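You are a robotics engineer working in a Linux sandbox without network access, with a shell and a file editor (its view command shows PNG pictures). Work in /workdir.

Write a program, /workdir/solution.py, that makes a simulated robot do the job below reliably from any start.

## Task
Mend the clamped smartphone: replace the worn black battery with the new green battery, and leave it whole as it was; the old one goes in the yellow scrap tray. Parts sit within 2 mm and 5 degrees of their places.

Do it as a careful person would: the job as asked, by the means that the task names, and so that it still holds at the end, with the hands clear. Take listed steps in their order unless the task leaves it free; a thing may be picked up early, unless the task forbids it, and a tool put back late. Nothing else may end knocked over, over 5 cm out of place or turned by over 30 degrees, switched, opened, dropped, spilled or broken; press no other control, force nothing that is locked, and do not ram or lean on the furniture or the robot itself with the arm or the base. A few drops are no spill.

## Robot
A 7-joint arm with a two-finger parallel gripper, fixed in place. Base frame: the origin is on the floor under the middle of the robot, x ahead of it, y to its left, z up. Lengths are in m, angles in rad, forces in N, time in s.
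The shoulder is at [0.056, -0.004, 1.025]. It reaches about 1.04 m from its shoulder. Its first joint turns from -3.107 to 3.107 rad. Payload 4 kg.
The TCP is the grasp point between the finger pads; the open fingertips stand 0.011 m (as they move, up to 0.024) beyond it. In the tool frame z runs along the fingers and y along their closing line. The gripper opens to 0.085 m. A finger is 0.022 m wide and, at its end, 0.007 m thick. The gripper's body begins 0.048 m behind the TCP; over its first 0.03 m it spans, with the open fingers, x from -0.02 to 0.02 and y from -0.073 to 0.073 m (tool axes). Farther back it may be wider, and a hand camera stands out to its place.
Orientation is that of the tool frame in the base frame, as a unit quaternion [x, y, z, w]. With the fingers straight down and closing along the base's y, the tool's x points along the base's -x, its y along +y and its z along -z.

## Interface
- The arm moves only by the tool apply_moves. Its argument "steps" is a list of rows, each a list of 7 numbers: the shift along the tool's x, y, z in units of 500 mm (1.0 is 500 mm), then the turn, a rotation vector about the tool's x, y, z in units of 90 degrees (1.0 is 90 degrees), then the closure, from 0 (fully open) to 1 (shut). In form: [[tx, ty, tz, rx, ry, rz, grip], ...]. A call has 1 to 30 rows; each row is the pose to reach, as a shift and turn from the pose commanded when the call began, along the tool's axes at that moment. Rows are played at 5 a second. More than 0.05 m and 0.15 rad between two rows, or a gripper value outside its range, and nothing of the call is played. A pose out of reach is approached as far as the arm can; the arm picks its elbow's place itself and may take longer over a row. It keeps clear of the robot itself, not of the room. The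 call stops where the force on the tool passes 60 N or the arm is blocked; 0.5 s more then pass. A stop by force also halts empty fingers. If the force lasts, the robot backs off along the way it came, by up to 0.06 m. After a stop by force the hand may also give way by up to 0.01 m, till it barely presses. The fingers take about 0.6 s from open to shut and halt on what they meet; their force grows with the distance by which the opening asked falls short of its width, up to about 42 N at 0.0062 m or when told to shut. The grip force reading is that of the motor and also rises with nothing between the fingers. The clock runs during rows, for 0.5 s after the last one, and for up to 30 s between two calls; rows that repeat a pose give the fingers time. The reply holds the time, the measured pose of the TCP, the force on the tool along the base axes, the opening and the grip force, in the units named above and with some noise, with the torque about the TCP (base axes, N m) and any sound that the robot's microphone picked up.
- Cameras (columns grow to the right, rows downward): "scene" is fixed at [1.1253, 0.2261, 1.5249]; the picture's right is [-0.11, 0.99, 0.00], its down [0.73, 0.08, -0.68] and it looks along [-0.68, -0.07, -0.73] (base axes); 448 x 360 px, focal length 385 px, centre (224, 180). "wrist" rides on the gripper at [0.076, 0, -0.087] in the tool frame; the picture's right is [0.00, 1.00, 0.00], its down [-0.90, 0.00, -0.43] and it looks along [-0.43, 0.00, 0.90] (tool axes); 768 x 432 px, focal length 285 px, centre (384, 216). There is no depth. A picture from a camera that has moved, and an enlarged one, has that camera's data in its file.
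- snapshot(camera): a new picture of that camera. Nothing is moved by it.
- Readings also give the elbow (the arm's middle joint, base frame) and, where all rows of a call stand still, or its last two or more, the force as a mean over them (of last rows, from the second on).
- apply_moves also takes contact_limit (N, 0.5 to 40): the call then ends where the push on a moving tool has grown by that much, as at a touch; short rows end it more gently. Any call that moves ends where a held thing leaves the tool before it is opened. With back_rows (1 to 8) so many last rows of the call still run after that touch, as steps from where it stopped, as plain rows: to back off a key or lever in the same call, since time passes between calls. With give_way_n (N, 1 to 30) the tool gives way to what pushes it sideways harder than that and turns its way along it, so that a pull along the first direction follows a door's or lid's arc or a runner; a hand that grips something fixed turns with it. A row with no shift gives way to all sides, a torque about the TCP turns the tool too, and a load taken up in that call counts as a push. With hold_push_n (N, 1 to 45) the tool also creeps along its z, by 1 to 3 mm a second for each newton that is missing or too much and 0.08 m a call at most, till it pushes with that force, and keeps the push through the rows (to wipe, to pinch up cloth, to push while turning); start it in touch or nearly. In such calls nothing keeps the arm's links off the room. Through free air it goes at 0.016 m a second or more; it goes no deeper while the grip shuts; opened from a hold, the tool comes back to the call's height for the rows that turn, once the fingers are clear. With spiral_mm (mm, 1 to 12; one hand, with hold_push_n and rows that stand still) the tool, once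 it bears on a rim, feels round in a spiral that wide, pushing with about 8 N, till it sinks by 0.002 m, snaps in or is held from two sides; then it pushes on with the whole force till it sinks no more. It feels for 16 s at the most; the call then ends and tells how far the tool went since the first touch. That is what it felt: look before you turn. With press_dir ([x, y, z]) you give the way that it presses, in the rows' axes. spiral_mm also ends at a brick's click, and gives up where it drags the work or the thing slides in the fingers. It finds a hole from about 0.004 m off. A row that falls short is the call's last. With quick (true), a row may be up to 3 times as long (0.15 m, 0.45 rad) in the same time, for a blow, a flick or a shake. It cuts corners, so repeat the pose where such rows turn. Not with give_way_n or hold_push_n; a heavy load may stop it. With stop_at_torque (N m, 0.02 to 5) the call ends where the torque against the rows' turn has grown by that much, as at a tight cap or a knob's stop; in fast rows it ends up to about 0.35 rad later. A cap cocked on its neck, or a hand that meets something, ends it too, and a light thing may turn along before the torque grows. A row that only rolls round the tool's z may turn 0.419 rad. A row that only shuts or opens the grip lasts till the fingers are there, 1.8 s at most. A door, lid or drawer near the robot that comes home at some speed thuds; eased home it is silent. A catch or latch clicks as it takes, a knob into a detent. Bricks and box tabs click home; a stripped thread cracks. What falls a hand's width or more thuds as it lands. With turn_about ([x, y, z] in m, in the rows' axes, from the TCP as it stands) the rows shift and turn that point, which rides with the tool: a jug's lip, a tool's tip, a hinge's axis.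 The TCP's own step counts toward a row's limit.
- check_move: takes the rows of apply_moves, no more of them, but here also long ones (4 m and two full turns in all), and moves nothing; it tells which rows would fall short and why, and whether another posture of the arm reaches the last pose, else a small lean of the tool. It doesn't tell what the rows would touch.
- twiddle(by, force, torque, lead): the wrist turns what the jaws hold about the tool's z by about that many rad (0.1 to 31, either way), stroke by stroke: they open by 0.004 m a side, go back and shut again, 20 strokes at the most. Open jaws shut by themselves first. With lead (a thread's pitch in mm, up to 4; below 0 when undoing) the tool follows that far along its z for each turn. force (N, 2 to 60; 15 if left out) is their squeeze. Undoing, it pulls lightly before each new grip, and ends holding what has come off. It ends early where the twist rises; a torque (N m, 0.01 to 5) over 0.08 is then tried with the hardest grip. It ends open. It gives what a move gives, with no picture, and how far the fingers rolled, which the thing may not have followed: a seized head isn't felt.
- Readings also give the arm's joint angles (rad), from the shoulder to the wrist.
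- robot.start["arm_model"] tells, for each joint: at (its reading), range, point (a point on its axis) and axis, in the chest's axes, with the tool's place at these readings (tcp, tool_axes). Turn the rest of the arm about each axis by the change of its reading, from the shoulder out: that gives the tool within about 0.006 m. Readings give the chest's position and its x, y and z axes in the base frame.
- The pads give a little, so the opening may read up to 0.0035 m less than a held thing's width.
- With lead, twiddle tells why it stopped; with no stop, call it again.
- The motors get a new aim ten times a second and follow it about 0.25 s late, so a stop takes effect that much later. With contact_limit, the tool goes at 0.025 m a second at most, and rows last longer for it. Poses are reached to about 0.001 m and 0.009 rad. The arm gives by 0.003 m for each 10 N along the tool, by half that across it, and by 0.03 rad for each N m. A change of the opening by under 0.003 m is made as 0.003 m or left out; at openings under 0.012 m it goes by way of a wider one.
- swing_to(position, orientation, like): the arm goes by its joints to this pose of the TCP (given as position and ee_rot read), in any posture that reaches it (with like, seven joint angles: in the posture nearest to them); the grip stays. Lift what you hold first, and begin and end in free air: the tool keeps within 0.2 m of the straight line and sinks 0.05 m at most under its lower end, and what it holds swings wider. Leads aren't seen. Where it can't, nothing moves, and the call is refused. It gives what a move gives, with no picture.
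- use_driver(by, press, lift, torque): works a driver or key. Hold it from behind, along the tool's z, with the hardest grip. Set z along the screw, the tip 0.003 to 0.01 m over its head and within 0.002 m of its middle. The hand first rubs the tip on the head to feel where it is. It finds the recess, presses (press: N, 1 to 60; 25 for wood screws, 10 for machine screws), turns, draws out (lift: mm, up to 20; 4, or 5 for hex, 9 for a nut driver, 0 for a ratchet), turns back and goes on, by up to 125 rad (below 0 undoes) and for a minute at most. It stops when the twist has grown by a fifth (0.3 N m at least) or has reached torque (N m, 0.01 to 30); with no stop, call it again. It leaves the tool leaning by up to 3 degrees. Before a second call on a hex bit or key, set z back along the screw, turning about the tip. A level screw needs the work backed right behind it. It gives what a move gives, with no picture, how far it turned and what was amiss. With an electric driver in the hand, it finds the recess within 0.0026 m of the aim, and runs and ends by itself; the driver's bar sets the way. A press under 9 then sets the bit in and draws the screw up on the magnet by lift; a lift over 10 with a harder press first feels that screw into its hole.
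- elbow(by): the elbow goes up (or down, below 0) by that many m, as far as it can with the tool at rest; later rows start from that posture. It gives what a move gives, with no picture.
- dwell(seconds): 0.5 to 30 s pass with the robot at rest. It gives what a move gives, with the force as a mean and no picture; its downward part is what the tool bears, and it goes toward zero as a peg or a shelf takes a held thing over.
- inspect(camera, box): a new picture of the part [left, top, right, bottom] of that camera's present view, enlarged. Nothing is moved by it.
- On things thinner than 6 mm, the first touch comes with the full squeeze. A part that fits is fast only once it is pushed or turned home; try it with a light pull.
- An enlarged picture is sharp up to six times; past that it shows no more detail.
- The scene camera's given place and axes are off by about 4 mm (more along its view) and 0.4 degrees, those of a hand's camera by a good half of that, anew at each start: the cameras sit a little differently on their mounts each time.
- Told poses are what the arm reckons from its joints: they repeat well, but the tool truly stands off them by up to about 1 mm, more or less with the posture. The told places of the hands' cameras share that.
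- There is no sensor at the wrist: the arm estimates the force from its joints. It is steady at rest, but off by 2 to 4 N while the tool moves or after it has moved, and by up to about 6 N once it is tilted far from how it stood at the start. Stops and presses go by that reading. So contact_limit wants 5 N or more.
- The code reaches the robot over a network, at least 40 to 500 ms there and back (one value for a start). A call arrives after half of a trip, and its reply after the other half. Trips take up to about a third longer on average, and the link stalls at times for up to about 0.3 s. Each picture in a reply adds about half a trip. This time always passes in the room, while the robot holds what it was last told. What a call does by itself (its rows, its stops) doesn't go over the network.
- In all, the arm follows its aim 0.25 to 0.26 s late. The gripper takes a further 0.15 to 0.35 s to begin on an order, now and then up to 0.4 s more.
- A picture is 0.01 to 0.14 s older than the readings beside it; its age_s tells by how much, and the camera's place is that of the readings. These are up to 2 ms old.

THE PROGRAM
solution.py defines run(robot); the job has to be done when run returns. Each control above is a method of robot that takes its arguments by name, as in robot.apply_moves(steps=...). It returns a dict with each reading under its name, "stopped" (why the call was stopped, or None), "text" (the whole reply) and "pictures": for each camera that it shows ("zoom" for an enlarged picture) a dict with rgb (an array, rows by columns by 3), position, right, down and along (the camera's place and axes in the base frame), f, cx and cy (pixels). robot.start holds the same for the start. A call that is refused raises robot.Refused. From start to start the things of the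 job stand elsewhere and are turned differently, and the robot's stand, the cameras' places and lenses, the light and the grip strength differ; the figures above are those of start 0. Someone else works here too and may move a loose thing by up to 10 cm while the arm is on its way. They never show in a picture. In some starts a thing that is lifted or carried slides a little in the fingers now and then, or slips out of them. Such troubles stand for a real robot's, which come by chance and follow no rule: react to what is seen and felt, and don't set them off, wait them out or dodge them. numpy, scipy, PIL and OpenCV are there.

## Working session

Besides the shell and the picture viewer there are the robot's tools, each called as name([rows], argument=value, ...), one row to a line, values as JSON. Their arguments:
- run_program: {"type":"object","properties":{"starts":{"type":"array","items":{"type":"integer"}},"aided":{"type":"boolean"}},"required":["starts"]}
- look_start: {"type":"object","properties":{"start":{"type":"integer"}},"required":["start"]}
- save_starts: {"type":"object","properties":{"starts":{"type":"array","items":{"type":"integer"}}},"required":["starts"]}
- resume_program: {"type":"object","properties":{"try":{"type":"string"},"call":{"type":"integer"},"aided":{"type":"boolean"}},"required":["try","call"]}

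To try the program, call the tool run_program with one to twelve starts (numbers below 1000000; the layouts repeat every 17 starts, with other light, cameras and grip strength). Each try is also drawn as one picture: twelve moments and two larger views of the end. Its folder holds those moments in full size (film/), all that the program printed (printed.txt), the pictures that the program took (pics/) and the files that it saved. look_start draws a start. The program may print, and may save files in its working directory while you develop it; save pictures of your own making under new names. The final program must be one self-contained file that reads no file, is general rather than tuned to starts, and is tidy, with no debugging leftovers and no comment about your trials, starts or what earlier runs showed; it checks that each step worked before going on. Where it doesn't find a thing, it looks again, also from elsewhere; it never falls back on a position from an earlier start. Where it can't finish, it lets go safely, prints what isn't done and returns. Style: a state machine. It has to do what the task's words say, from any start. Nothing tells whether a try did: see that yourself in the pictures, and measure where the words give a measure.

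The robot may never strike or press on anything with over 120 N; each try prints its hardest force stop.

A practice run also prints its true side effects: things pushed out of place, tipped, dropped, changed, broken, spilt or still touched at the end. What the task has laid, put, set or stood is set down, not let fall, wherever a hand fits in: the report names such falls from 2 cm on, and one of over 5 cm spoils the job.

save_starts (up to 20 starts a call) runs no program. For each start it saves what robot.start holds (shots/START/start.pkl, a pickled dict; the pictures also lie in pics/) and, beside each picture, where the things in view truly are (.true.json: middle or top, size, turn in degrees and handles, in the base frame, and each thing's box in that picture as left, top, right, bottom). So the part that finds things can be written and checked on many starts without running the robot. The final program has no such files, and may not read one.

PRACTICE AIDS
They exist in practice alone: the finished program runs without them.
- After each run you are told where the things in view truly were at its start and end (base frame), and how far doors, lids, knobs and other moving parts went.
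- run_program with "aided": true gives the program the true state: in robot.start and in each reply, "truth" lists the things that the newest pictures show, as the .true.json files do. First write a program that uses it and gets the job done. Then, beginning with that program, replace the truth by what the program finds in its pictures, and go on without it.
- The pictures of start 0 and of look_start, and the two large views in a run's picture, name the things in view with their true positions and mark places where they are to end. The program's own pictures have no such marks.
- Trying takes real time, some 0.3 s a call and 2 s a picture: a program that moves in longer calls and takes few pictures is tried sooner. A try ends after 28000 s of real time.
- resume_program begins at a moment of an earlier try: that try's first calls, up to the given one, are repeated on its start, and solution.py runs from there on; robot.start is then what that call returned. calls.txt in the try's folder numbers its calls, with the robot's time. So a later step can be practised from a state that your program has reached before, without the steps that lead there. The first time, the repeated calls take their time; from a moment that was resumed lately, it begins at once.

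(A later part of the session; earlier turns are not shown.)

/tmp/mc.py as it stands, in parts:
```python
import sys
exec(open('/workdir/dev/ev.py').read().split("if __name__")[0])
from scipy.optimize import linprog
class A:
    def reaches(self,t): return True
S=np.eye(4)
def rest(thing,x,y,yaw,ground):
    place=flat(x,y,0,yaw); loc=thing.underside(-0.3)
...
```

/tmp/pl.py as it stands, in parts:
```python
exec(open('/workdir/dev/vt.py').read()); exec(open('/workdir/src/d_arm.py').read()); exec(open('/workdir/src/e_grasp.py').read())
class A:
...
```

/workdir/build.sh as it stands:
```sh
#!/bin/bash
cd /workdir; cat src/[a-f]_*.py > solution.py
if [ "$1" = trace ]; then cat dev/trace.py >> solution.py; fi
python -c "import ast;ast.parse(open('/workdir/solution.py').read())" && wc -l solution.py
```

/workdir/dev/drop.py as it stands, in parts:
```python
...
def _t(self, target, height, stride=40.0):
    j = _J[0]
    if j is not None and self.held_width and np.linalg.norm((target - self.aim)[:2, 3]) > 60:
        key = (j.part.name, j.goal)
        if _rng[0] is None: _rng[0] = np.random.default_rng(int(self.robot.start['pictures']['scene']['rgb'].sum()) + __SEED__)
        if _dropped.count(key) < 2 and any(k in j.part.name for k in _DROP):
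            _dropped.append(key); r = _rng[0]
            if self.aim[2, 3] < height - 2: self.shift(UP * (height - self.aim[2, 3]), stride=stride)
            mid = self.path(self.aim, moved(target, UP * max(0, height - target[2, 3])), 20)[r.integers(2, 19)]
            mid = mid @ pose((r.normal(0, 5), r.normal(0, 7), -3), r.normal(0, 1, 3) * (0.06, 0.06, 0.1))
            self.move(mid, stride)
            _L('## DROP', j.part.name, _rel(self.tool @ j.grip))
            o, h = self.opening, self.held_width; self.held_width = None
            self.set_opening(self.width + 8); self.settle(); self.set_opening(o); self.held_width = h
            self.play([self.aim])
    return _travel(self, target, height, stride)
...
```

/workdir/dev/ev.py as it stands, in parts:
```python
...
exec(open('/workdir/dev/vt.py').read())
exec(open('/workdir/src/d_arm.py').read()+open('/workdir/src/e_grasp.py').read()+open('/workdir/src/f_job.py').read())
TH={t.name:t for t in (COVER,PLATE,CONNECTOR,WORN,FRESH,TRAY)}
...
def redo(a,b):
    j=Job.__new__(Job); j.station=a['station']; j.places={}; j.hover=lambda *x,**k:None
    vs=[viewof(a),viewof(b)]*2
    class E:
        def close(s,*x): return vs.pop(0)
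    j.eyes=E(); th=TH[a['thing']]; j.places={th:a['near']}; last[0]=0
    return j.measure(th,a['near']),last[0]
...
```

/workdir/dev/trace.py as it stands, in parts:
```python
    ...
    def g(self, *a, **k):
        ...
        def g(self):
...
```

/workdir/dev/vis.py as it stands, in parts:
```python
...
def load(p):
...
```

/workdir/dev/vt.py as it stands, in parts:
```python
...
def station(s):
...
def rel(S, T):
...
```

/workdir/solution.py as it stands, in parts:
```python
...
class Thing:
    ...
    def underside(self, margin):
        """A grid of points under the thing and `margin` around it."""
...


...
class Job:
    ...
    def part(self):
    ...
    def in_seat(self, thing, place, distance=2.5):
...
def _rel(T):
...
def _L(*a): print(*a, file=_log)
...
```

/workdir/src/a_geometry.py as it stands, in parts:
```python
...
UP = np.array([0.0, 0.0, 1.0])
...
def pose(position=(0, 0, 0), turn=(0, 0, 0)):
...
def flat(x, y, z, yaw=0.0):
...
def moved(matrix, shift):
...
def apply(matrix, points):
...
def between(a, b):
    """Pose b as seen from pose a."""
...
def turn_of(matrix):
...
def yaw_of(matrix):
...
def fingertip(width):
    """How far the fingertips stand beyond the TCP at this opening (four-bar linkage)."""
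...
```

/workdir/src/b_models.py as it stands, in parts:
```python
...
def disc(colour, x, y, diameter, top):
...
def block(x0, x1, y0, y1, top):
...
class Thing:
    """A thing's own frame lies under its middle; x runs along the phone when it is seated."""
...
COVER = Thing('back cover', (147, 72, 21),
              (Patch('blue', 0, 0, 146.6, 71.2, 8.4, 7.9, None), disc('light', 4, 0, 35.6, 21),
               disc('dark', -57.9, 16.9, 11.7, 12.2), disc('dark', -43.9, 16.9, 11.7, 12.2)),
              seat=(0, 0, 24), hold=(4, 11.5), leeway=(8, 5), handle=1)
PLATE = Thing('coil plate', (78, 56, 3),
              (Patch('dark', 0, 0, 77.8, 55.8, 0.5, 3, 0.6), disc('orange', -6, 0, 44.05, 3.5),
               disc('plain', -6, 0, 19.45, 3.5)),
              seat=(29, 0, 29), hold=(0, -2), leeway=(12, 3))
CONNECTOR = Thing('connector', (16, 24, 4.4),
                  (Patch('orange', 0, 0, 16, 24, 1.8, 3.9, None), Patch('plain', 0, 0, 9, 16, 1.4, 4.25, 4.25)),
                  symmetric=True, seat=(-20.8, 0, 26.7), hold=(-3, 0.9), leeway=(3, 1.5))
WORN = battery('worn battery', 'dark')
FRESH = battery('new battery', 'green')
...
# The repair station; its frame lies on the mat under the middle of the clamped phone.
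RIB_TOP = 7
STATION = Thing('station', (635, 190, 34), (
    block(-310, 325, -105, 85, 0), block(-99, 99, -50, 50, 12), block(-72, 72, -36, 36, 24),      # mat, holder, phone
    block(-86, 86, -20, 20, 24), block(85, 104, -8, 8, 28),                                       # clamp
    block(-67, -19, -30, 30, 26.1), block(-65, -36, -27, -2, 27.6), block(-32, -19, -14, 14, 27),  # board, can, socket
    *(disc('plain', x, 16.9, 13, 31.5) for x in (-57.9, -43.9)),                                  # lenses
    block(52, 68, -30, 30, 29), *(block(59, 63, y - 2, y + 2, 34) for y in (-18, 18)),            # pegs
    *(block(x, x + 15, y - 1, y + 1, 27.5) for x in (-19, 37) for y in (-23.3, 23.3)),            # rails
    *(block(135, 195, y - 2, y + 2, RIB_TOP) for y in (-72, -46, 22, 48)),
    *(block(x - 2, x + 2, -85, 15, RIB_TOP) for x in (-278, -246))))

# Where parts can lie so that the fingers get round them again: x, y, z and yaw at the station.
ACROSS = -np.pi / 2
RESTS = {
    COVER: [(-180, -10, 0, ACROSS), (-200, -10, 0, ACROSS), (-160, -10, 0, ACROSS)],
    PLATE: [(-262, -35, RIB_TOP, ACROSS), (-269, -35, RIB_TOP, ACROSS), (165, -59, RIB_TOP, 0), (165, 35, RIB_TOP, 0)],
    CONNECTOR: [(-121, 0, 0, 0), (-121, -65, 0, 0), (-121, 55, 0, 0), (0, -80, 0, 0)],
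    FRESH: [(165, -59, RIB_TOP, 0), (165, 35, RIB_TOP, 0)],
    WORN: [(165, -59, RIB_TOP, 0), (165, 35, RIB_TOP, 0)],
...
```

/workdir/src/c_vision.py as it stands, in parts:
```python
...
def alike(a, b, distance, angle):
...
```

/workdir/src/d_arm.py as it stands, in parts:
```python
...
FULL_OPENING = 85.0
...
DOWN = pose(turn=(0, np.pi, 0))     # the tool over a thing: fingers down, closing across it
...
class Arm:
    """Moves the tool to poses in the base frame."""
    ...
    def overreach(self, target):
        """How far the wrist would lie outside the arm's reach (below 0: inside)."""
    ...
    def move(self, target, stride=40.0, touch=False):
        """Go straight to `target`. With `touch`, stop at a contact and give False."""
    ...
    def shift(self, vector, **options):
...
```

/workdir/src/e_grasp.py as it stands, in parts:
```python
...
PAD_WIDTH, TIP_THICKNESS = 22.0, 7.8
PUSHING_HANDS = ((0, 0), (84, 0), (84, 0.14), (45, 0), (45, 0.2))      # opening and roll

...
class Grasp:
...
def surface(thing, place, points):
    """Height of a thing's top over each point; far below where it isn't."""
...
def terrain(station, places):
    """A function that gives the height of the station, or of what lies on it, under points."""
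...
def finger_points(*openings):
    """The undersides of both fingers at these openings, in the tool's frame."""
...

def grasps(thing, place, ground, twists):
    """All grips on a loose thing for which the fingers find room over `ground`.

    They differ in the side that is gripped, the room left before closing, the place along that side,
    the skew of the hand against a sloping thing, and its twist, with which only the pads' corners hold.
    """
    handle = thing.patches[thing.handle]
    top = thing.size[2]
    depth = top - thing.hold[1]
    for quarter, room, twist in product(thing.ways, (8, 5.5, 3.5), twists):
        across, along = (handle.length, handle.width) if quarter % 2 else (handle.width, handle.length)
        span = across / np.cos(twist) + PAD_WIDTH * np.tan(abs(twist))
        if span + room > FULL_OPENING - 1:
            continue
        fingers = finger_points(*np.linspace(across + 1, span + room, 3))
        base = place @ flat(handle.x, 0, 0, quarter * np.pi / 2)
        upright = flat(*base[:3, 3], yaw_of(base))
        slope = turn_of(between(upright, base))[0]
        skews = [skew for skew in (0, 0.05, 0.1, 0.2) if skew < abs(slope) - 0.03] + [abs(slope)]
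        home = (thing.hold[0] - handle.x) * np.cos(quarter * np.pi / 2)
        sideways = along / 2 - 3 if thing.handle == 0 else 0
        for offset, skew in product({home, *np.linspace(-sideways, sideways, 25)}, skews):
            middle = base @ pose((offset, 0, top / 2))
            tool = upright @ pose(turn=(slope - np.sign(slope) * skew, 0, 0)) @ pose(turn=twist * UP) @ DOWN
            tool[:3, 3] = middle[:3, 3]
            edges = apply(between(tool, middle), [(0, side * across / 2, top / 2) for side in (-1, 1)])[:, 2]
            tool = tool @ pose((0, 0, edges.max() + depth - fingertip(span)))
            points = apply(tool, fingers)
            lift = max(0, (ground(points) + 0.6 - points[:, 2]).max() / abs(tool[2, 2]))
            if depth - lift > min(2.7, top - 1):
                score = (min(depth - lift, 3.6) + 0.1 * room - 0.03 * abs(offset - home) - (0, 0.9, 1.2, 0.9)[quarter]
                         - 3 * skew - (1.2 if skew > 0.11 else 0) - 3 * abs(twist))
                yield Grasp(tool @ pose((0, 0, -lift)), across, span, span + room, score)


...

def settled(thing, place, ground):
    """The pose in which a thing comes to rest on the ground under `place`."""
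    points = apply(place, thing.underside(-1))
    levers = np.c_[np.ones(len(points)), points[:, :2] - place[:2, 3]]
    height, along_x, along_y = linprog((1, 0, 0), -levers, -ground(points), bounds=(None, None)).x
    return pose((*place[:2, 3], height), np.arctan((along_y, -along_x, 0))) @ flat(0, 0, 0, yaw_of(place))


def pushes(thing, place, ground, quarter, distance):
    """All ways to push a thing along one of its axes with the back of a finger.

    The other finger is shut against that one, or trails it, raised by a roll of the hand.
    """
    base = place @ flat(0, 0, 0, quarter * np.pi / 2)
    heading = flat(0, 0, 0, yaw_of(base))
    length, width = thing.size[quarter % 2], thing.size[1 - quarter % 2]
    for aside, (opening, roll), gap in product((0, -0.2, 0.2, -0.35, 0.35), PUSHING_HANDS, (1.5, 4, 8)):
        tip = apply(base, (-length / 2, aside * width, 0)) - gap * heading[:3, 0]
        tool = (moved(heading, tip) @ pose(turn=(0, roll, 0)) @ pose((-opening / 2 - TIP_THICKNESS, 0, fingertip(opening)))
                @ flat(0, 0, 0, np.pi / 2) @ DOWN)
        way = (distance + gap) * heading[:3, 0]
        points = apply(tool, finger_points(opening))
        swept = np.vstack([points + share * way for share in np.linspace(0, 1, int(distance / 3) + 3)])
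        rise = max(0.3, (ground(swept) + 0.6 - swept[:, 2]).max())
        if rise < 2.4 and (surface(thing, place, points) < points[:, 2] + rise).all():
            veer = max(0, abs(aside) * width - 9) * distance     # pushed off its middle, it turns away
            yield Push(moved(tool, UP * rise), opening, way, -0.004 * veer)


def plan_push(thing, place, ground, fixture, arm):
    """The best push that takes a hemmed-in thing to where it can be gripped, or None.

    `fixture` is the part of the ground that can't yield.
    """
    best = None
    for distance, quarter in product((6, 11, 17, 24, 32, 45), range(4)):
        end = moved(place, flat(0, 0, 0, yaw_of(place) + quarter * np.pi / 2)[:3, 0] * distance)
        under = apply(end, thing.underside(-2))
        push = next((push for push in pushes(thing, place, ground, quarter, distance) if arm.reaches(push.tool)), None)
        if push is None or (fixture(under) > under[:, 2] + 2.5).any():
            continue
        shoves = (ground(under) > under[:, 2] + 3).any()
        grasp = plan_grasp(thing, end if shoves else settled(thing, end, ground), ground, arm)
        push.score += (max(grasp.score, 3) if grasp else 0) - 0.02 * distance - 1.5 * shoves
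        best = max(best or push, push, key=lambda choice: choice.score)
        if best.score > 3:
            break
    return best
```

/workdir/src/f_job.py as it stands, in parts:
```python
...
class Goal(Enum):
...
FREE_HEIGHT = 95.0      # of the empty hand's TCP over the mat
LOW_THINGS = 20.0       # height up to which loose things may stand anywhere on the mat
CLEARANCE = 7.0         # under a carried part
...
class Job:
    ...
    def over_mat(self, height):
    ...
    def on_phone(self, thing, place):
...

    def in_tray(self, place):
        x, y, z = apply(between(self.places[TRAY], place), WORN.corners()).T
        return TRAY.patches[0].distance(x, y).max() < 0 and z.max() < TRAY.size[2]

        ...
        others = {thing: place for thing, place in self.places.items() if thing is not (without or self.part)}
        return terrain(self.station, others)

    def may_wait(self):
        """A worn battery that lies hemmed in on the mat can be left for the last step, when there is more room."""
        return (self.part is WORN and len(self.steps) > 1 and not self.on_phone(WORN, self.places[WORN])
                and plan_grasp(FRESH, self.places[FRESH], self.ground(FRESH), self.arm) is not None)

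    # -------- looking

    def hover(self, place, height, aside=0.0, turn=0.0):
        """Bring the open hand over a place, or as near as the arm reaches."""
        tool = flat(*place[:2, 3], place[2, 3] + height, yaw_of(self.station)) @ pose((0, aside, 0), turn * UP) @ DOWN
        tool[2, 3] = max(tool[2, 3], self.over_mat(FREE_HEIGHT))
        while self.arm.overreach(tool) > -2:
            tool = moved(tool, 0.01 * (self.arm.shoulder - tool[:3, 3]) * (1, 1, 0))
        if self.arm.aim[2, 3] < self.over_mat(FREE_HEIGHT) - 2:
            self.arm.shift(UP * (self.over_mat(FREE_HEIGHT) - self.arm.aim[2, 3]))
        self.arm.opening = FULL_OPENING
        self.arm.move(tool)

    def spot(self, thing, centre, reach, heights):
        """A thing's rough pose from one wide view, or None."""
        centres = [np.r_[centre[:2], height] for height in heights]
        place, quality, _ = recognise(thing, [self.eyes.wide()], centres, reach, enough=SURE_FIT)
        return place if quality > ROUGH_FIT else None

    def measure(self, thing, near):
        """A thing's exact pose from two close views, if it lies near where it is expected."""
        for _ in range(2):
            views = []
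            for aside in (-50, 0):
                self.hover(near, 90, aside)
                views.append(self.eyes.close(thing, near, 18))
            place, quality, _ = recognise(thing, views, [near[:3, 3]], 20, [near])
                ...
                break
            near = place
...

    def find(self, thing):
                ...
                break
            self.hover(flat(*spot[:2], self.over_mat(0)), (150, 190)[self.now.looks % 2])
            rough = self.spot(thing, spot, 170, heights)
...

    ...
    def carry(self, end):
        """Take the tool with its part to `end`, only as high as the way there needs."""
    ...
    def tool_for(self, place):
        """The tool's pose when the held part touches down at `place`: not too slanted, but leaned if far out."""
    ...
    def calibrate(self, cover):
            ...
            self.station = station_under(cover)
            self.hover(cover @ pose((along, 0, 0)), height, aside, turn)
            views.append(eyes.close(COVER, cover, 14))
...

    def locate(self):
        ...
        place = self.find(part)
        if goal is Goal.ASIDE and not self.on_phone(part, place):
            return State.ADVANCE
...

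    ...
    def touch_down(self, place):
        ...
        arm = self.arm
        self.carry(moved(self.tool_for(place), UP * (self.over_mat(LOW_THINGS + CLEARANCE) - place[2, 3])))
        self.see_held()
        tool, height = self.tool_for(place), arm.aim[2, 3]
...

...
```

View /workdir/runs/028_start8/film.png

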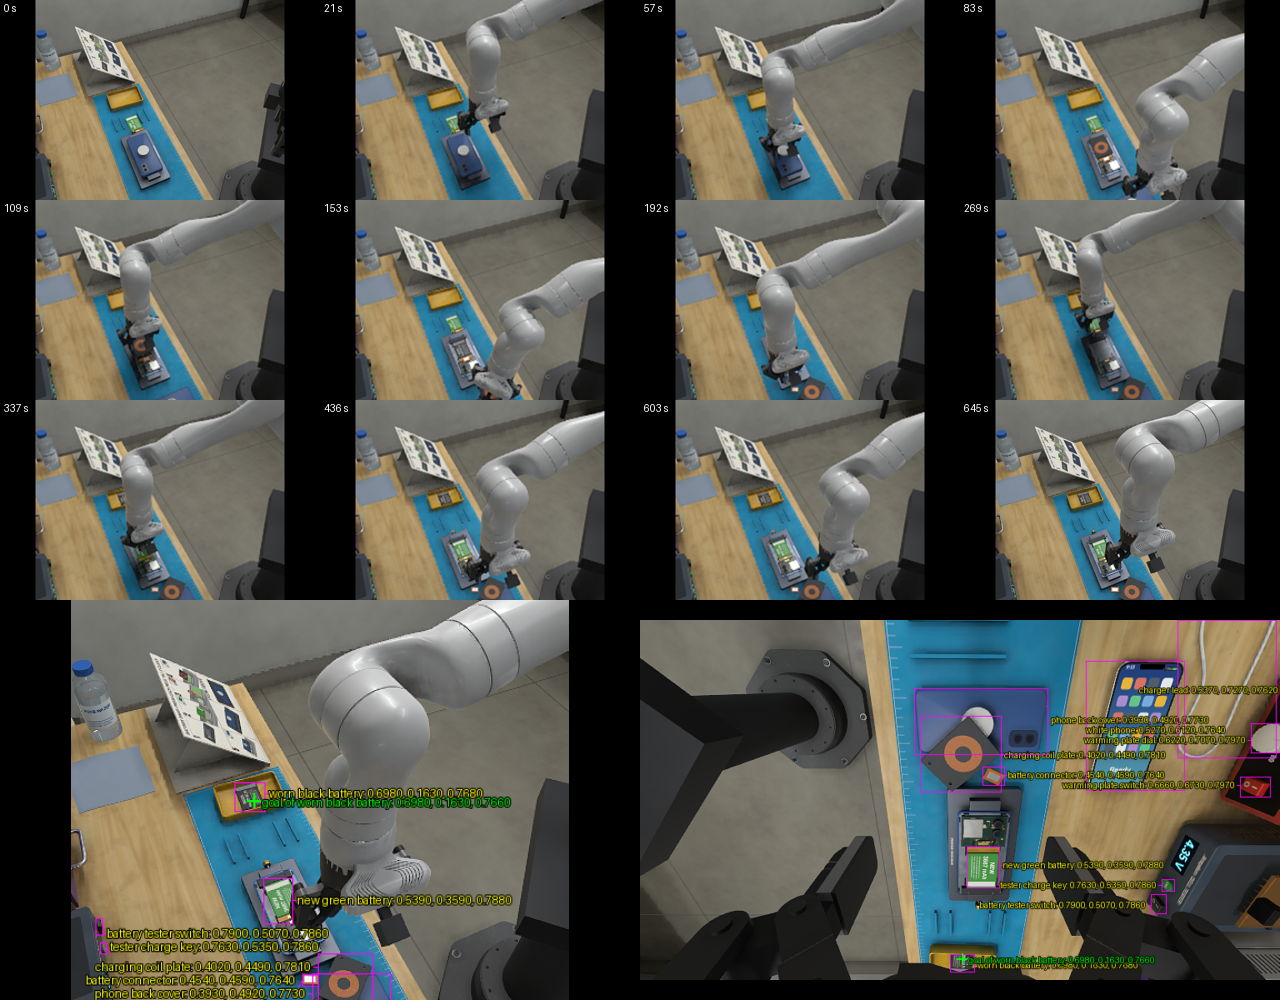

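```bash
cd /workdir; python - <<'E'
p='src/b_models.py'; s=open(p).read()
s=s.replace("RIB_TOP = 7\n","RIB_TOP, CAN_TOP = 7, 27.6\n")
old=s[s.index("STATION = Thing("):s.index("# Where parts can lie")]
new='''STATION = Thing('station', (635, 190, 34), (
    block(-310, 325, -105, 85, 0), block(-99, 99, -50, 50, 12), block(-72, 72, -36, 36, 24),    # mat, holder, phone
    block(-86, 86, -20, 20, 23), block(85, 104, -8, 8, 28),                                     # clamp
    block(-67, -19, -30, 30, 26.1), block(-32, -19, -14, 14, 27),                               # board, socket
    block(-65, -36, -27, -2, CAN_TOP),                                                          # shield can
    *(disc('plain', x, 16.9, 13, 31.5) for x in (-57.9, -43.9)),                                # lenses
    block(52, 68, -30, 30, 29), *(block(59, 63, y - 2, y + 2, 34) for y in (-18, 18)),          # pegs
    *(block(x, x + 15, y - 1, y + 1, 27.5) for x in (-19, 37) for y in (-23.3, 23.3)),          # rails
    *(block(135, 195, y - 2, y + 2, RIB_TOP) for y in (-72, -46, 22, 48)),                      # ribs on the mat
    *(block(x - 2, x + 2, -85, 15, RIB_TOP) for x in (-278, -246))))

'''
s=s.replace(old,new)
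s=s.replace("CONNECTOR: [(-121, 0, 0, 0), (-121, -65, 0, 0), (-121, 55, 0, 0), (0, -80, 0, 0)],","CONNECTOR: [(-50, -16, CAN_TOP, 0), (-121, 0, 0, 0), (-121, -65, 0, 0), (0, -80, 0, 0)],")
open(p,'w').write(s)

p='src/e_grasp.py'; s=open(p).read()
s=s.replace('''PUSHING_HANDS =''','''TWISTS = (-0.12, 0.12, -0.24, 0.24)
LEANS = (-0.1, 0.1, -0.2, 0.2, -0.3, 0.3, -0.42, 0.42)
PUSHING_HANDS =''')
s=s.replace("def grasps(thing, place, ground, twists):","def grasps(thing, place, ground, twists, leans):")
s=s.replace('''    They differ in the side that is gripped, the room left before closing, the place along that side,
    the skew of the hand against a sloping thing, and its twist, with which only the pads' corners hold.
''','''    They differ in the side that is gripped, the room left before closing, the place along that side,
    the skew of the hand against a sloping thing, its twist, with which only the pads' edges hold,
    and its lean about the closing line, with which only their lower corners hold, but it reaches farther.
''')
s=s.replace("for quarter, room, twist in product(thing.ways, (8, 5.5, 3.5), twists):","for quarter, room, twist, lean in product(thing.ways, (8, 5.5, 3.5), twists, leans):")
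s=s.replace("@ pose(turn=twist * UP) @ DOWN\n","@ pose(turn=(0, lean, twist)) @ DOWN\n")
old=s[s.index("            if depth - lift > min(2.7"):s.index("def settled(")]
new='''            overlap = depth - lift + 10 * np.tan(abs(lean))
            if overlap > min(2.7, top - 1):
                score = (min(overlap, 3.6) + 0.1 * room - 0.03 * abs(offset - home) - (0, 0.9, 1.2, 0.9)[quarter]
                         - 3 * (skew + abs(twist) + abs(lean)) - (1.2 if skew > 0.11 else 0))
                yield Grasp(tool @ pose((0, 0, -lift)), across, span, span + room, score)


def plan_grasp(thing, place, ground, arm, failed=()):
    """The best grip on a loose thing, or None. Grips like the `failed` ones come last."""
    far = arm.overreach(flat(*place[:2, 3], place[2, 3] + 25) @ DOWN) > -max(thing.size) / 2
    leans = LEANS if far else ()
    for kind, repeats in product((([0], [0]), (TWISTS, [0]), ([0], leans)), (0, 1)):
        pass
    for repeats, kind in product((0, 1), (([0], [0]), (TWISTS, [0]), ([0], leans))):
        for grasp in sorted(grasps(thing, place, ground, *kind), key=lambda grasp: -grasp.score):
            if arm.reaches(grasp.tool) and sum(alike(grasp.tool, tool, 9, 0.1) for tool in failed) <= repeats:
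                return grasp
    return None


'''
new=new.replace('''    for kind, repeats in product((([0], [0]), (TWISTS, [0]), ([0], leans)), (0, 1)):
        pass
''','').replace("product((0, 1), (([0]","product((0, 1) if failed else (0,), (([0]")
s=s.replace(old,new)
s=s.replace("next((push for push in pushes(thing, place, ground, quarter, distance) if arm.reaches(push.tool)), None)","next(pushes(thing, place, ground, arm, quarter, distance), None)")
s=s.replace("def pushes(thing, place, ground, quarter, distance):","def pushes(thing, place, ground, arm, quarter, distance):")
old=s[s.index("        tool = (moved(heading, tip)"):s.index("        way = (distance + gap)")]
new='''        to_tool = pose((-opening / 2 - TIP_THICKNESS, 0, fingertip(opening)), np.pi / 2 * UP) @ DOWN
        tool = moved(heading, tip) @ pose(turn=(0, roll, 0)) @ to_tool
'''
s=s.replace(old,new)
s=s.replace("        if rise < 2.4 and (surface(thing, place, points) < points[:, 2] + rise).all():","        clear = rise < 2.4 and (surface(thing, place, points) < points[:, 2] + rise).all()\n        if clear and arm.reaches(tool) and arm.reaches(moved(tool, way)):")
open(p,'w').write(s)

p='src/f_job.py'; s=open(p).read()
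old=s[s.index("    def may_wait(self):"):s.index("    # -------- looking")]
new='''    def may_wait(self):
        """A part that lies hemmed in beside the phone can be left for a later step, when there is more room."""
        place = self.places.get(self.part)
        if self.goal is Goal.SEAT or len(self.steps) == 1 or FRESH not in self.places or self.on_phone(self.part, place):
            return False
        return self.goal is Goal.ASIDE or bool(plan_grasp(FRESH, self.places[FRESH], self.ground(FRESH), self.arm))

'''.replace("        place = self.places.get(self.part)\n","        place = self.places[self.part]\n")
s=s.replace(old,new)
s=s.replace('''    def in_tray(self, place):''','''    def on_rest(self, thing, place):
        return any(alike(self.station @ flat(*rest), place, 8, 0.25) for rest in RESTS[thing])

    def in_tray(self, place):''')
s=s.replace("if goal is Goal.ASIDE and not self.on_phone(part, place):","if goal is Goal.ASIDE and self.on_rest(part, place):")
old=s[s.index("    def hover(self"):s.index("    def spot(self")]
new='''    def vantage(self, place, height, aside=0.0, turn=0.0):
        """The tool's pose over a place, or as near to it as the arm reaches."""
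        tool = flat(*place[:2, 3], place[2, 3] + height, yaw_of(self.station)) @ pose((0, aside, 0), turn * UP) @ DOWN
        tool[2, 3] = max(tool[2, 3], self.over_mat(FREE_HEIGHT))
        while self.arm.overreach(tool) > -2:
            tool = moved(tool, 0.01 * (self.arm.shoulder - tool[:3, 3]) * (1, 1, 0))
        return tool

    def hover(self, tool):
        """Take the hand up, open it and bring it to a vantage."""
        if self.arm.aim[2, 3] < self.over_mat(FREE_HEIGHT) - 2:
            self.arm.shift(UP * (self.over_mat(FREE_HEIGHT) - self.arm.aim[2, 3]))
        self.arm.opening = FULL_OPENING
        self.arm.move(tool)

'''
s=s.replace(old,new)
s=s.replace("self.hover(near, 90, aside)","self.hover(self.vantage(near, 90) @ pose((0, aside, 0)))")
s=s.replace("self.hover(flat(*spot[:2], self.over_mat(0)), (150, 190)[self.now.looks % 2])","self.hover(self.vantage(flat(*spot[:2], self.over_mat(0)), (150, 190)[self.now.looks % 2]))")
s=s.replace("self.hover(cover @ pose((along, 0, 0)), height, aside, turn)","self.hover(self.vantage(cover @ pose((along, 0, 0)), height, aside, turn))")
s=s.replace('''        self.carry(moved(self.tool_for(place), UP * (self.over_mat(LOW_THINGS + CLEARANCE) - place[2, 3])))
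''','''        self.carry(moved(self.tool_for(place), UP * (max(0, self.over_mat(LOW_THINGS) - place[2, 3]) + CLEARANCE)))
''')
open(p,'w').write(s)
p='dev/ev.py'; s=open(p).read()
s=s.replace("j.hover=lambda *x,**k:None","j.hover=lambda *x,**k:None; j.vantage=lambda *x:np.eye(4)"); open(p,'w').write(s)
for p in ('/tmp/mc.py','/tmp/pl.py'):
    s=open(p).read(); s=s.replace("    def reaches(self,t): return True\n","    def reaches(self,t): return True\n    def overreach(self,t): return -200\n"); open(p,'w').write(s)
E
cat > /tmp/far.py <<'E'
exec(open('/workdir/dev/ev.py').read().split("if __name__")[0])
class R: start=pickle.load(open('/workdir/shots/15/start.pkl','rb'))
arm=Arm(R); S=station(15); print(arm.span,arm.hand_length,S[:3,3])
arm.aim=S@flat(0,0,100)@DOWN; arm.reply=dict(arm.reply); arm.reply['joint angles']=[0,0,0,0,0,0,1.6]
ground=terrain(S,{})
for th,p in ((CONNECTOR,(-124.6,68.8,0,0.1)),(CONNECTOR,(-50,-16,27.6,0)),(CONNECTOR,(-50,80,0,0.1)),(CONNECTOR,(-124,100,-2,-0.1)),(PLATE,(-262,60,0,ACROSS)),(PLATE,(-340,0,-2,ACROSS)),(COVER,(-180,90,0,ACROSS)),(FRESH,(165,35,7,0)),(FRESH,(160,75,0,0)),(FRESH,(240,0,0,0)),(WORN,(230,20,0,0.2))):
    P=S@flat(*p); t=time.time(); g=plan_grasp(th,P,ground,arm)
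    print(th.name,p,g and (rel(S,g.tool@DOWN).round(0),round(g.score,1)),'%.0fs'%(time.time()-t))
    if not g:
        q=plan_push(th,P,ground,ground,arm); print('   push',q and (rel(S,q.tool@DOWN).round(0),q.opening,q.way@S[:3,:3],q.score))
E
python /tmp/far.py; for s in $(seq 0 16); do python - <<E
exec(open('/workdir/dev/vt.py').read()); S=station($s); print($s, (S[:3,:3].T@S[:3,3]).round(0)[:2], end='; ')
E
done
```

```text
735.1870528083789 309.5002100160838 [562.15 477.3  762.  ]
connector (-124.6, 68.8, 0, 0.1) (array([-124.,   64.,   27.,    8.,    9.,  -84.]), np.float64(2.7)) 3s
connector (-50, -16, 27.6, 0) (array([-53., -16.,  52.,  -0.,  -0.,   0.]), np.float64(4.3)) 0s
connector (-50, 80, 0, 0.1) (array([-50.,  75.,  27.,   8.,   9., -84.]), np.float64(2.7)) 3s
connector (-124, 100, -2, -0.1) (array([-125.,   92.,   25.,   14.,   13.,  -95.]), np.float64(2.2)) 3s
coil plate (-262, 60, 0, -1.5707963267948966) (array([-262.,   47.,   22.,    9.,    9.,  -90.]), np.float64(2.1)) 2s
coil plate (-340, 0, -2, -1.5707963267948966) (array([-319.,   -0.,   14.,   -0.,   17.,    0.]), np.float64(0.4)) 2s
back cover (-180, 90, 0, -1.5707963267948966) (array([-180.,   79.,   33.,   13.,   13.,  -89.]), np.float64(3.5)) 0s
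new battery (165, 35, 7, 0) None 2s
   push (array([165., -38.,  18.,   0.,  -0., 180.]), 84, array([0. , 7.5, 0. ]), np.float64(-0.12))
new battery (160, 75, 0, 0) None 2s
   push None
new battery (240, 0, 0, 0) (array([236.,   0.,  24.,   0., -11.,   0.]), np.float64(3.8)) 2s
worn battery (230, 20, 0, 0.2) (array([226.,  19.,  24.,   1., -11.,  11.]), np.float64(3.8)) 2s
0 [ 10. 585.]; 1 [ 60. 635.]; 2 [ 60. 685.]; 3 [-90. 585.]; 4 [-40. 585.]; 5 [ 60. 635.]; 6 [110. 685.]; 7 [-40. 635.]; 8 [110. 635.]; 9 [ 60. 585.]; 10 [ 10. 635.]; 11 [ 10. 585.]; 12 [110. 635.]; 13 [ 10. 635.]; 14 [110. 635.]; 15 [ 60. 735.]; 16 [-40. 635.]; 
```

```bash
cd /workdir; python - <<'E'
p='src/e_grasp.py'; s=open(p).read()
old=s[s.index("TWISTS ="):s.index("PUSHING_HANDS")]
s=s.replace(old,'''SQUARE = [(0, 0, 0)]                                                    # turns of the hand against a thing
TWISTED = [(0, 0, twist) for twist in (-0.24, -0.12, 0.12, 0.24)]
LEANED = list(product((-0.12, -0.06, 0, 0.06, 0.12), np.linspace(-0.42, 0.42, 9), [0]))
''')
old=s[s.index("def grasps("):s.index("def settled(")]
new='''def grasps(thing, place, ground, arm, turns):
    """All grips on a loose thing that are in reach and for which the fingers find room over `ground`.

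    They differ in the side that is gripped, the room left before closing, the place along that side,
    the skew of the hand against a sloping thing, and its further turn: twisted, the hand may fit where
    it wouldn't otherwise, and leaned it reaches farther, but only the pads' edges or corners hold then.
    """
    handle = thing.patches[thing.handle]
    top = thing.size[2]
    depth = top - thing.hold[1]
    for quarter, room, (roll, pitch, twist) in product(thing.ways, (8, 5.5, 3.5), turns):
        across, along = (handle.length, handle.width) if quarter % 2 else (handle.width, handle.length)
        span = across / np.cos(twist) + PAD_WIDTH * np.tan(abs(twist)) + top * abs(roll)
        if span + room > FULL_OPENING - 1:
            continue
        fingers = finger_points(*np.linspace(across + 1, span + room, 3))
        base = place @ flat(handle.x, 0, 0, quarter * np.pi / 2)
        upright = flat(*base[:3, 3], yaw_of(base))
        slope = turn_of(between(upright, base))[0]
        skews = [skew for skew in (0, 0.05, 0.1, 0.2) if skew < abs(slope) - 0.03] + [abs(slope)]
        home = (thing.hold[0] - handle.x) * np.cos(quarter * np.pi / 2)
        sideways = along / 2 - 3 if thing.handle == 0 else 0
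        for offset, skew in product({home, *np.linspace(-sideways, sideways, 25)}, skews):
            middle = base @ pose((offset, 0, top / 2))
            tool = upright @ pose(turn=(slope - np.sign(slope) * skew, 0, 0)) @ pose(turn=(roll, pitch, twist)) @ DOWN
            tool[:3, 3] = middle[:3, 3]
            edges = apply(between(tool, middle), [(0, side * across / 2, top / 2) for side in (-1, 1)])[:, 2]
            tool = tool @ pose((0, 0, edges.max() + depth - fingertip(span)))
            if not arm.reaches(tool) or abs(offset) + 25 * abs(pitch) > along / 2:
                continue
            points = apply(tool, fingers)
            lift = max(0, (ground(points) + 0.6 - points[:, 2]).max() / abs(tool[2, 2]))
            overlap = depth - lift + 10 * np.tan(abs(pitch))
            if overlap > min(2.7, top - 1):
                score = (min(overlap, 3.6) + 0.1 * room - 0.03 * abs(offset - home) - (0, 0.9, 1.2, 0.9)[quarter]
                         - 3 * (skew + abs(roll) + abs(pitch) + abs(twist)) - (1.2 if skew > 0.11 else 0))
                yield Grasp(tool @ pose((0, 0, -lift)), across, span, span + room, score)


def plan_grasp(thing, place, ground, arm, failed=()):
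    """The best grip on a loose thing, or None. Grips like the `failed` ones come last."""
    far = arm.overreach(flat(*place[:2, 3], place[2, 3] + 25) @ DOWN) > -10
    for repeats, turns in product((0, 1) if failed else (0,), (SQUARE, LEANED if far else TWISTED)):
        for grasp in sorted(grasps(thing, place, ground, arm, turns), key=lambda grasp: -grasp.score):
            if sum(alike(grasp.tool, tool, 9, 0.1) for tool in failed) <= repeats:
                return grasp
    return None


'''
s=s.replace(old,new); open(p,'w').write(s)
E
python /tmp/far.py; cat > /tmp/lay.py <<'E'
exec(open('/workdir/dev/ev.py').read().split("if __name__")[0])
def P(u,v,z,yaw,roll=0,pitch=0): return flat(u,v,z,np.radians(yaw))@pose(turn=np.radians((roll,pitch,0)))
for s,p in {2:P(174,34,7,1),6:P(141,-11,0,-13),15:P(152.8,-24.4,3.5,-9,-8),12:P(165.8,7,4.5,-18,9)}.items():
    class R: start=pickle.load(open(f'/workdir/shots/{s}/start.pkl','rb'))
    arm=Arm(R); S=station(s); arm.aim=S@flat(0,0,100)@DOWN; arm.reply=dict(arm.reply); arm.reply['joint angles']=[0,0,0,0,0,0,1.6]
    g=plan_grasp(FRESH,S@p,terrain(S,{}),arm); print(s,round(arm.overreach(S@flat(*p[:2,3],25+p[2,3])@DOWN)),g and (rel(S@p,g.tool@DOWN).round(0),round(g.score,1)))
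E
python /tmp/lay.py
```

```text
735.1870528083789 309.5002100160838 [562.15 477.3  762.  ]
connector (-124.6, 68.8, 0, 0.1) (array([-124.,   64.,   27.,    9.,   10.,  -84.]), np.float64(2.7)) 2s
connector (-50, -16, 27.6, 0) (array([-53., -16.,  52.,  -0.,  -0.,   0.]), np.float64(4.3)) 0s
connector (-50, 80, 0, 0.1) (array([-49.,  75.,  27.,   9.,  10., -84.]), np.float64(2.7)) 2s
connector (-124, 100, -2, -0.1) (array([-125.,   92.,   25.,   15.,   14.,  -95.]), np.float64(2.1)) 2s
coil plate (-262, 60, 0, -1.5707963267948966) (array([-262.,   50.,   22.,    9.,    9.,  -90.]), np.float64(2.2)) 2s
coil plate (-340, 0, -2, -1.5707963267948966) (array([-323.,    0.,   14.,    0.,   18.,    0.]), np.float64(0.4)) 3s
back cover (-180, 90, 0, -1.5707963267948966) (array([-180.,   79.,   33.,   14.,   14.,  -89.]), np.float64(3.5)) 1s
new battery (165, 35, 7, 0) (array([165.,  33.,  26.,   7.,  -0.,   0.]), np.float64(4.0)) 2s
new battery (160, 75, 0, 0) None 1s
   push None
new battery (240, 0, 0, 0) (array([230.,   0.,  23.,   0.,  -6.,   0.]), np.float64(3.8)) 2s
worn battery (230, 20, 0, 0.2) (array([225.,  19.,  24.,   1., -12.,  11.]), np.float64(3.8)) 2s
2 -14 (array([-0.,  0., 22.,  0., -0.,  0.]), np.float64(4.4))
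6 -58 (array([-22.,  -0.,  22.,   0.,  -0.,   7.]), np.float64(3.4))
15 -35 (array([23., -1., 21.,  3., -0.,  0.]), np.float64(3.6))
12 -73 (array([-0., -0., 22.,  0., -0.,  0.]), np.float64(4.4))
```

```bash
cd /workdir; cat > dev/far.py <<'E'

# ======== development: lay parts at odd places, as if someone had moved them (not part of the final program)
_rng = [None]; _done = set()
_free, _onrest, _suits = Job.free_rests, Job.on_rest, Job.grip_suits_seat
def _fr(self):
    if _rng[0] is None: _rng[0] = np.random.default_rng(int(self.arm.robot.start['pictures']['scene']['rgb'].sum()) + __SEED__)
    r = _rng[0]
    if self.part in _done or self.part is WORN: return _free(self)
    _done.add(self.part); ground = self.ground()
    for _ in range(3000):
        x, y, z, yaw = RESTS[self.part][0] if self.part is not FRESH else (155, -15, 0, 0)
        d, a = r.uniform(40, 100), r.uniform(-np.pi, np.pi)
        place = flat(x + d * np.cos(a), y + d * np.sin(a), 0, yaw + r.normal(0, 0.15))
        area = apply(place, self.part.underside(3))
        if (ground(apply(self.station, area)) < self.over_mat(0.5)).all() and -110 < area[:, 1].min() and area[:, 1].max() < 97:
            _L('## ODD', self.part.name, _rel(self.station @ place))
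            return [self.station @ place] + _free(self)
    return _free(self)
Job.free_rests = _fr
Job.on_rest = lambda self, thing, place: not self.in_seat(thing, place, 20)
Job.grip_suits_seat = lambda self: self.part in _done and _suits(self)
E
./build.sh trace; sed "s/__SEED__/0/" dev/far.py >> solution.py
```

```text
1334 solution.py
```

run_program(starts=[15,32,2,6,3,12], aided=true)

```text
start 15: the program ran to its end; ended at 683 s after 613 calls; force stops 0; side effects: none; picture: runs/029_start15/film.png
truly, at the start (base frame, m): new green battery middle [0.653, 0.352, 0.768], turned -54.0 degrees; phone back cover middle [0.562, 0.478, 0.797], turned -45.0 degrees; yellow scrap tray top [0.736, 0.273, 0.766], turned -39.0 degrees
truly, at the end (base frame, m): phone back cover middle [0.562, 0.478, 0.797], turned -45.0 degrees; worn black battery middle [0.736, 0.272, 0.768], turned -38.0 degrees; yellow scrap tray top [0.736, 0.273, 0.766], turned -39.0 degrees; scrap tray middle [0.736, 0.273, 0.772], turned -39.0 degrees; phone leaflet middle [0.909, 0.134, 0.829], turned -45.0 degrees; screen cloth middle [1.026, 0.316, 0.761], its own corners [[0.918, 0.314, 0.761], [1.025, 0.212, 0.761], [1.129, 0.316, 0.761], [1.022, 0.418, 0.761]], 100% lying open; water bottle cap middle [1.114, 0.202, 0.927], turned -45.0 degrees; water bottle middle [1.114, 0.202, 0.846], turned -45.0 degrees
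truly, parts that move: tester charge key slides from 0 (shut) to 1 (open) mm: -0 at the start, -0 to -0 on the way, -0 at the end; battery tester switch turns from -14 (shut) to 14 (open) degrees: -14 at the start, -14 to -14 on the way, -14 at the end; UV lamp start key slides from 0 (shut) to 1 (open) mm: -0 at the start, -0 to -0 on the way, -0 at the end; UV lamp drawer slides from 0 (shut) to 165 (open) mm: 0 at the start, 0 to 0 on the way, 0 at the end
worn battery: it slipped out of the fingers
new battery: it slipped out of the fingers
Done: the new battery is in, the phone is whole, the worn battery is in the scrap tray.

start 32: the program ran to its end; ended at 1159 s after 583 calls; force stops 0; side effects: none; picture: runs/029_start32/film.png
truly, at the start (base frame, m): new green battery middle [0.653, 0.352, 0.768], turned -54.0 degrees; phone back cover middle [0.562, 0.477, 0.797], turned -45.0 degrees; yellow scrap tray top [0.736, 0.272, 0.766], turned -39.0 degrees
truly, at the end (base frame, m): new green battery middle [0.574, 0.465, 0.788], turned -45.0 degrees; battery connector middle [0.547, 0.492, 0.791], turned -45.0 degrees; charging coil plate middle [0.583, 0.457, 0.793], turned -45.0 degrees; phone back cover middle [0.442, 0.556, 0.773], turned -133.0 degrees; worn black battery middle [0.736, 0.273, 0.768], turned -39.0 degrees; yellow scrap tray top [0.736, 0.272, 0.766], turned -39.0 degrees; scrap tray middle [0.736, 0.272, 0.772], turned -39.0 degrees; white phone middle [0.562, 0.718, 0.764], turned 45.0 degrees; tester charge key middle [0.798, 0.641, 0.786], slid to -0.0 (shut 0.0, open 0.001); battery tester switch middle [0.825, 0.613, 0.786], turned to -14.0 degrees (shut -14.0, open 14.0); battery tester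 middle [0.859, 0.725, 0.799], turned -45.0 degrees
truly, parts that move: tester charge key slides from 0 (shut) to 1 (open) mm: -0 at the start, -0 to -0 on the way, -0 at the end; battery tester switch turns from -14 (shut) to 14 (open) degrees: -14 at the start, -14 to -14 on the way, -14 at the end; UV lamp drawer slides from 0 (shut) to 165 (open) mm: 0 at the start, 0 to 0 on the way, 0 at the end
Not done: the coil plate is not pressed home in the phone.
Not done: the back cover is not pressed home in the phone.
Not done: the worn battery is not put in the scrap tray.

start 2: the program ran to its end; ended at 540 s after 474 calls; force stops 0; side effects: none; picture: runs/029_start2/film.png
truly, at the start (base frame, m): new green battery middle [0.674, 0.343, 0.771], turned -44.0 degrees; phone back cover middle [0.527, 0.442, 0.797], turned -45.0 degrees; yellow scrap tray top [0.715, 0.239, 0.766], turned -45.0 degrees; scrap tray middle [0.715, 0.239, 0.772], turned -45.0 degrees
truly, at the end (base frame, m): phone back cover middle [0.527, 0.442, 0.797], turned -45.0 degrees; worn black battery middle [0.715, 0.239, 0.768], turned -45.0 degrees; yellow scrap tray top [0.716, 0.239, 0.766], turned -45.0 degrees; scrap tray middle [0.716, 0.239, 0.772], turned -45.0 degrees; phone leaflet middle [0.868, 0.095, 0.829], turned -44.0 degrees; screen cloth middle [0.99, 0.28, 0.761], its own corners [[0.883, 0.279, 0.761], [0.99, 0.177, 0.761], [1.094, 0.281, 0.761], [0.987, 0.383, 0.761]], 100% lying open; water bottle cap middle [1.078, 0.167, 0.927], turned -45.0 degrees; water bottle middle [1.078, 0.167, 0.846], turned -45.0 degrees; UV lamp drawer middle [0.98, 0.535, 0.78], slid to 0.0 (shut 0.0, open 0.165); UV curing lamp middle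 [1.004, 0.559, 0.812], turned -45.0 degrees
truly, parts that move: tester charge key slides from 0 (shut) to 1 (open) mm: -0 at the start, -0 to -0 on the way, -0 at the end; battery tester switch turns from -14 (shut) to 14 (open) degrees: -14 at the start, -14 to -14 on the way, -14 at the end; warming plate dial turns from 0 (shut) to 180 (open) degrees: 0 at the start, 0 to 0 on the way, 0 at the end; tester contact lid turns from 0 (shut) to 105 (open) degrees: -0 at the start, -0 to -0 on the way, -0 at the end; UV lamp drawer slides from 0 (shut) to 165 (open) mm: 0 at the start, 0 to 0 on the way, 0 at the end; UV lamp start key slides from 0 (shut) to 1 (open) mm: -0 at the start, -0 to -0 on the way, -0 at the end; bit case lid turns from 0 (shut) to 120 (open) degrees: -0 at the start, -0 to -0 on the way, -0 at the end
coil plate: the fingers did not close on it
coil plate: the fingers did not close on it
Done: the new battery is in, the phone is whole, the worn battery is in the scrap tray.

start 6: the program ran to its end; ended at 723 s after 475 calls; force stops 0; side effects: none; picture: runs/029_start6/film.png
truly, at the start (base frame, m): new green battery middle [0.654, 0.299, 0.764], turned -58.0 degrees; phone back cover middle [0.562, 0.407, 0.797], turned -45.0 degrees; yellow scrap tray top [0.738, 0.2, 0.766], turned -46.0 degrees
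truly, at the end (base frame, m): phone back cover middle [0.562, 0.407, 0.797], turned -45.0 degrees; worn black battery middle [0.738, 0.201, 0.768], turned -46.0 degrees; yellow scrap tray top [0.738, 0.2, 0.766], turned -46.0 degrees; scrap tray middle [0.738, 0.2, 0.772], turned -46.0 degrees; phone leaflet middle [0.909, 0.063, 0.829], turned -45.0 degrees; screen cloth middle [1.026, 0.245, 0.761], its own corners [[0.918, 0.243, 0.761], [1.025, 0.141, 0.761], [1.129, 0.246, 0.761], [1.022, 0.347, 0.761]], 100% lying open; water bottle middle [1.114, 0.131, 0.846], turned -45.0 degrees; UV lamp drawer middle [1.015, 0.499, 0.78], slid to 0.0 (shut 0.0, open 0.165)
truly, parts that move: battery tester switch turns from -14 (shut) to 14 (open) degrees: -14 at the start, -14 to -14 on the way, -14 at the end; tester charge key slides from 0 (shut) to 1 (open) mm: -0 at the start, -0 to -0 on the way, -0 at the end; UV lamp drawer slides from 0 (shut) to 165 (open) mm: 0 at the start, 0 to 0 on the way, 0 at the end; UV lamp start key slides from 0 (shut) to 1 (open) mm: -0 at the start, -0 to -0 on the way, -0 at the end
Done: the new battery is in, the phone is whole, the worn battery is in the scrap tray.

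start 3: the program ran to its end; ended at 595 s after 511 calls; force stops 0; side effects: none; picture: runs/029_start3/film.png
truly, at the start (base frame, m): new green battery middle [0.451, 0.349, 0.768], turned -64.0 degrees; phone back cover middle [0.35, 0.477, 0.797], turned -45.0 degrees; yellow scrap tray top [0.545, 0.285, 0.766], turned -47.0 degrees; scrap tray middle [0.545, 0.285, 0.772], turned -47.0 degrees; phone leaflet middle [0.696, 0.134, 0.829], turned -45.0 degrees; screen cloth middle [0.814, 0.316, 0.761], its own corners [[0.706, 0.314, 0.761], [0.813, 0.212, 0.761], [0.917, 0.316, 0.761], [0.81, 0.418, 0.761]], 100% lying open
truly, at the end (base frame, m): phone back cover middle [0.35, 0.477, 0.797], turned -45.0 degrees; worn black battery middle [0.545, 0.286, 0.768], turned -47.0 degrees; yellow scrap tray top [0.545, 0.285, 0.766], turned -47.0 degrees; scrap tray middle [0.545, 0.285, 0.772], turned -47.0 degrees; phone leaflet middle [0.696, 0.134, 0.829], turned -45.0 degrees; screen cloth middle [0.814, 0.316, 0.761], its own corners [[0.706, 0.314, 0.761], [0.813, 0.212, 0.761], [0.917, 0.316, 0.761], [0.81, 0.418, 0.761]], 100% lying open; water bottle middle [0.901, 0.202, 0.846], turned -45.0 degrees; UV lamp drawer middle [0.803, 0.57, 0.78], slid to 0.0 (shut 0.0, open 0.165); UV curing lamp middle [0.827, 0.594, 0.812], turned -45.0 degrees
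truly, parts that move: tester charge key slides from 0 (shut) to 1 (open) mm: -0 at the start, -0 to -0 on the way, -0 at the end; battery tester switch turns from -14 (shut) to 14 (open) degrees: -14 at the start, -14 to -14 on the way, -14 at the end; tester contact lid turns from 0 (shut) to 105 (open) degrees: -0 at the start, -0 to -0 on the way, -0 at the end; warming plate switch turns from -14 (shut) to 14 (open) degrees: -14 at the start, -14 to -14 on the way, -14 at the end; warming plate dial turns from 0 (shut) to 180 (open) degrees: 0 at the start, 0 to 0 on the way, 0 at the end; UV lamp drawer slides from 0 (shut) to 165 (open) mm: 0 at the start, 0 to 0 on the way, 0 at the end
new battery: it slipped out of the fingers
Done: the new battery is in, the phone is whole, the worn battery is in the scrap tray.

start 12: the program ran to its end; ended at 1054 s after 827 calls; force stops 0; side effects: none; picture: runs/029_start12/film.png
truly, at the start (base frame, m): new green battery middle [0.649, 0.259, 0.769], turned -63.0 degrees; phone back cover middle [0.527, 0.371, 0.797], turned -45.0 degrees; yellow scrap tray top [0.704, 0.162, 0.766], turned -44.0 degrees; scrap tray middle [0.704, 0.162, 0.772], turned -44.0 degrees
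truly, at the end (base frame, m): phone back cover middle [0.527, 0.371, 0.797], turned -45.0 degrees; worn black battery middle [0.704, 0.163, 0.768], turned -45.0 degrees; yellow scrap tray top [0.704, 0.162, 0.766], turned -44.0 degrees; scrap tray middle [0.704, 0.162, 0.772], turned -44.0 degrees; phone leaflet middle [0.873, 0.028, 0.829], turned -45.0 degrees; screen cloth middle [0.99, 0.21, 0.761], its own corners [[0.883, 0.208, 0.761], [0.99, 0.106, 0.761], [1.094, 0.21, 0.761], [0.987, 0.312, 0.761]], 100% lying open; water bottle cap middle [1.078, 0.096, 0.927], turned -45.0 degrees; water bottle middle [1.078, 0.096, 0.846], turned -45.0 degrees; UV lamp drawer middle [0.98, 0.464, 0.78], slid to 0.0 (shut 0.0, open 0.165)
truly, parts that move: tester charge key slides from 0 (shut) to 1 (open) mm: -0 at the start, -0 to -0 on the way, -0 at the end; warming plate switch turns from -14 (shut) to 14 (open) degrees: -14 at the start, -14 to -14 on the way, -14 at the end; warming plate dial turns from 0 (shut) to 180 (open) degrees: 0 at the start, 0 to 0 on the way, 0 at the end; battery tester switch turns from -14 (shut) to 14 (open) degrees: -14 at the start, -14 to -14 on the way, -14 at the end; UV lamp drawer slides from 0 (shut) to 165 (open) mm: 0 at the start, 0 to 0 on the way, 0 at the end; UV lamp start key slides from 0 (shut) to 1 (open) mm: -0 at the start, -0 to -0 on the way, -0 at the end
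new battery: it slipped out of the fingers
coil plate: it slipped out of the fingers
Done: the new battery is in, the phone is whole, the worn battery is in the scrap tray.
```

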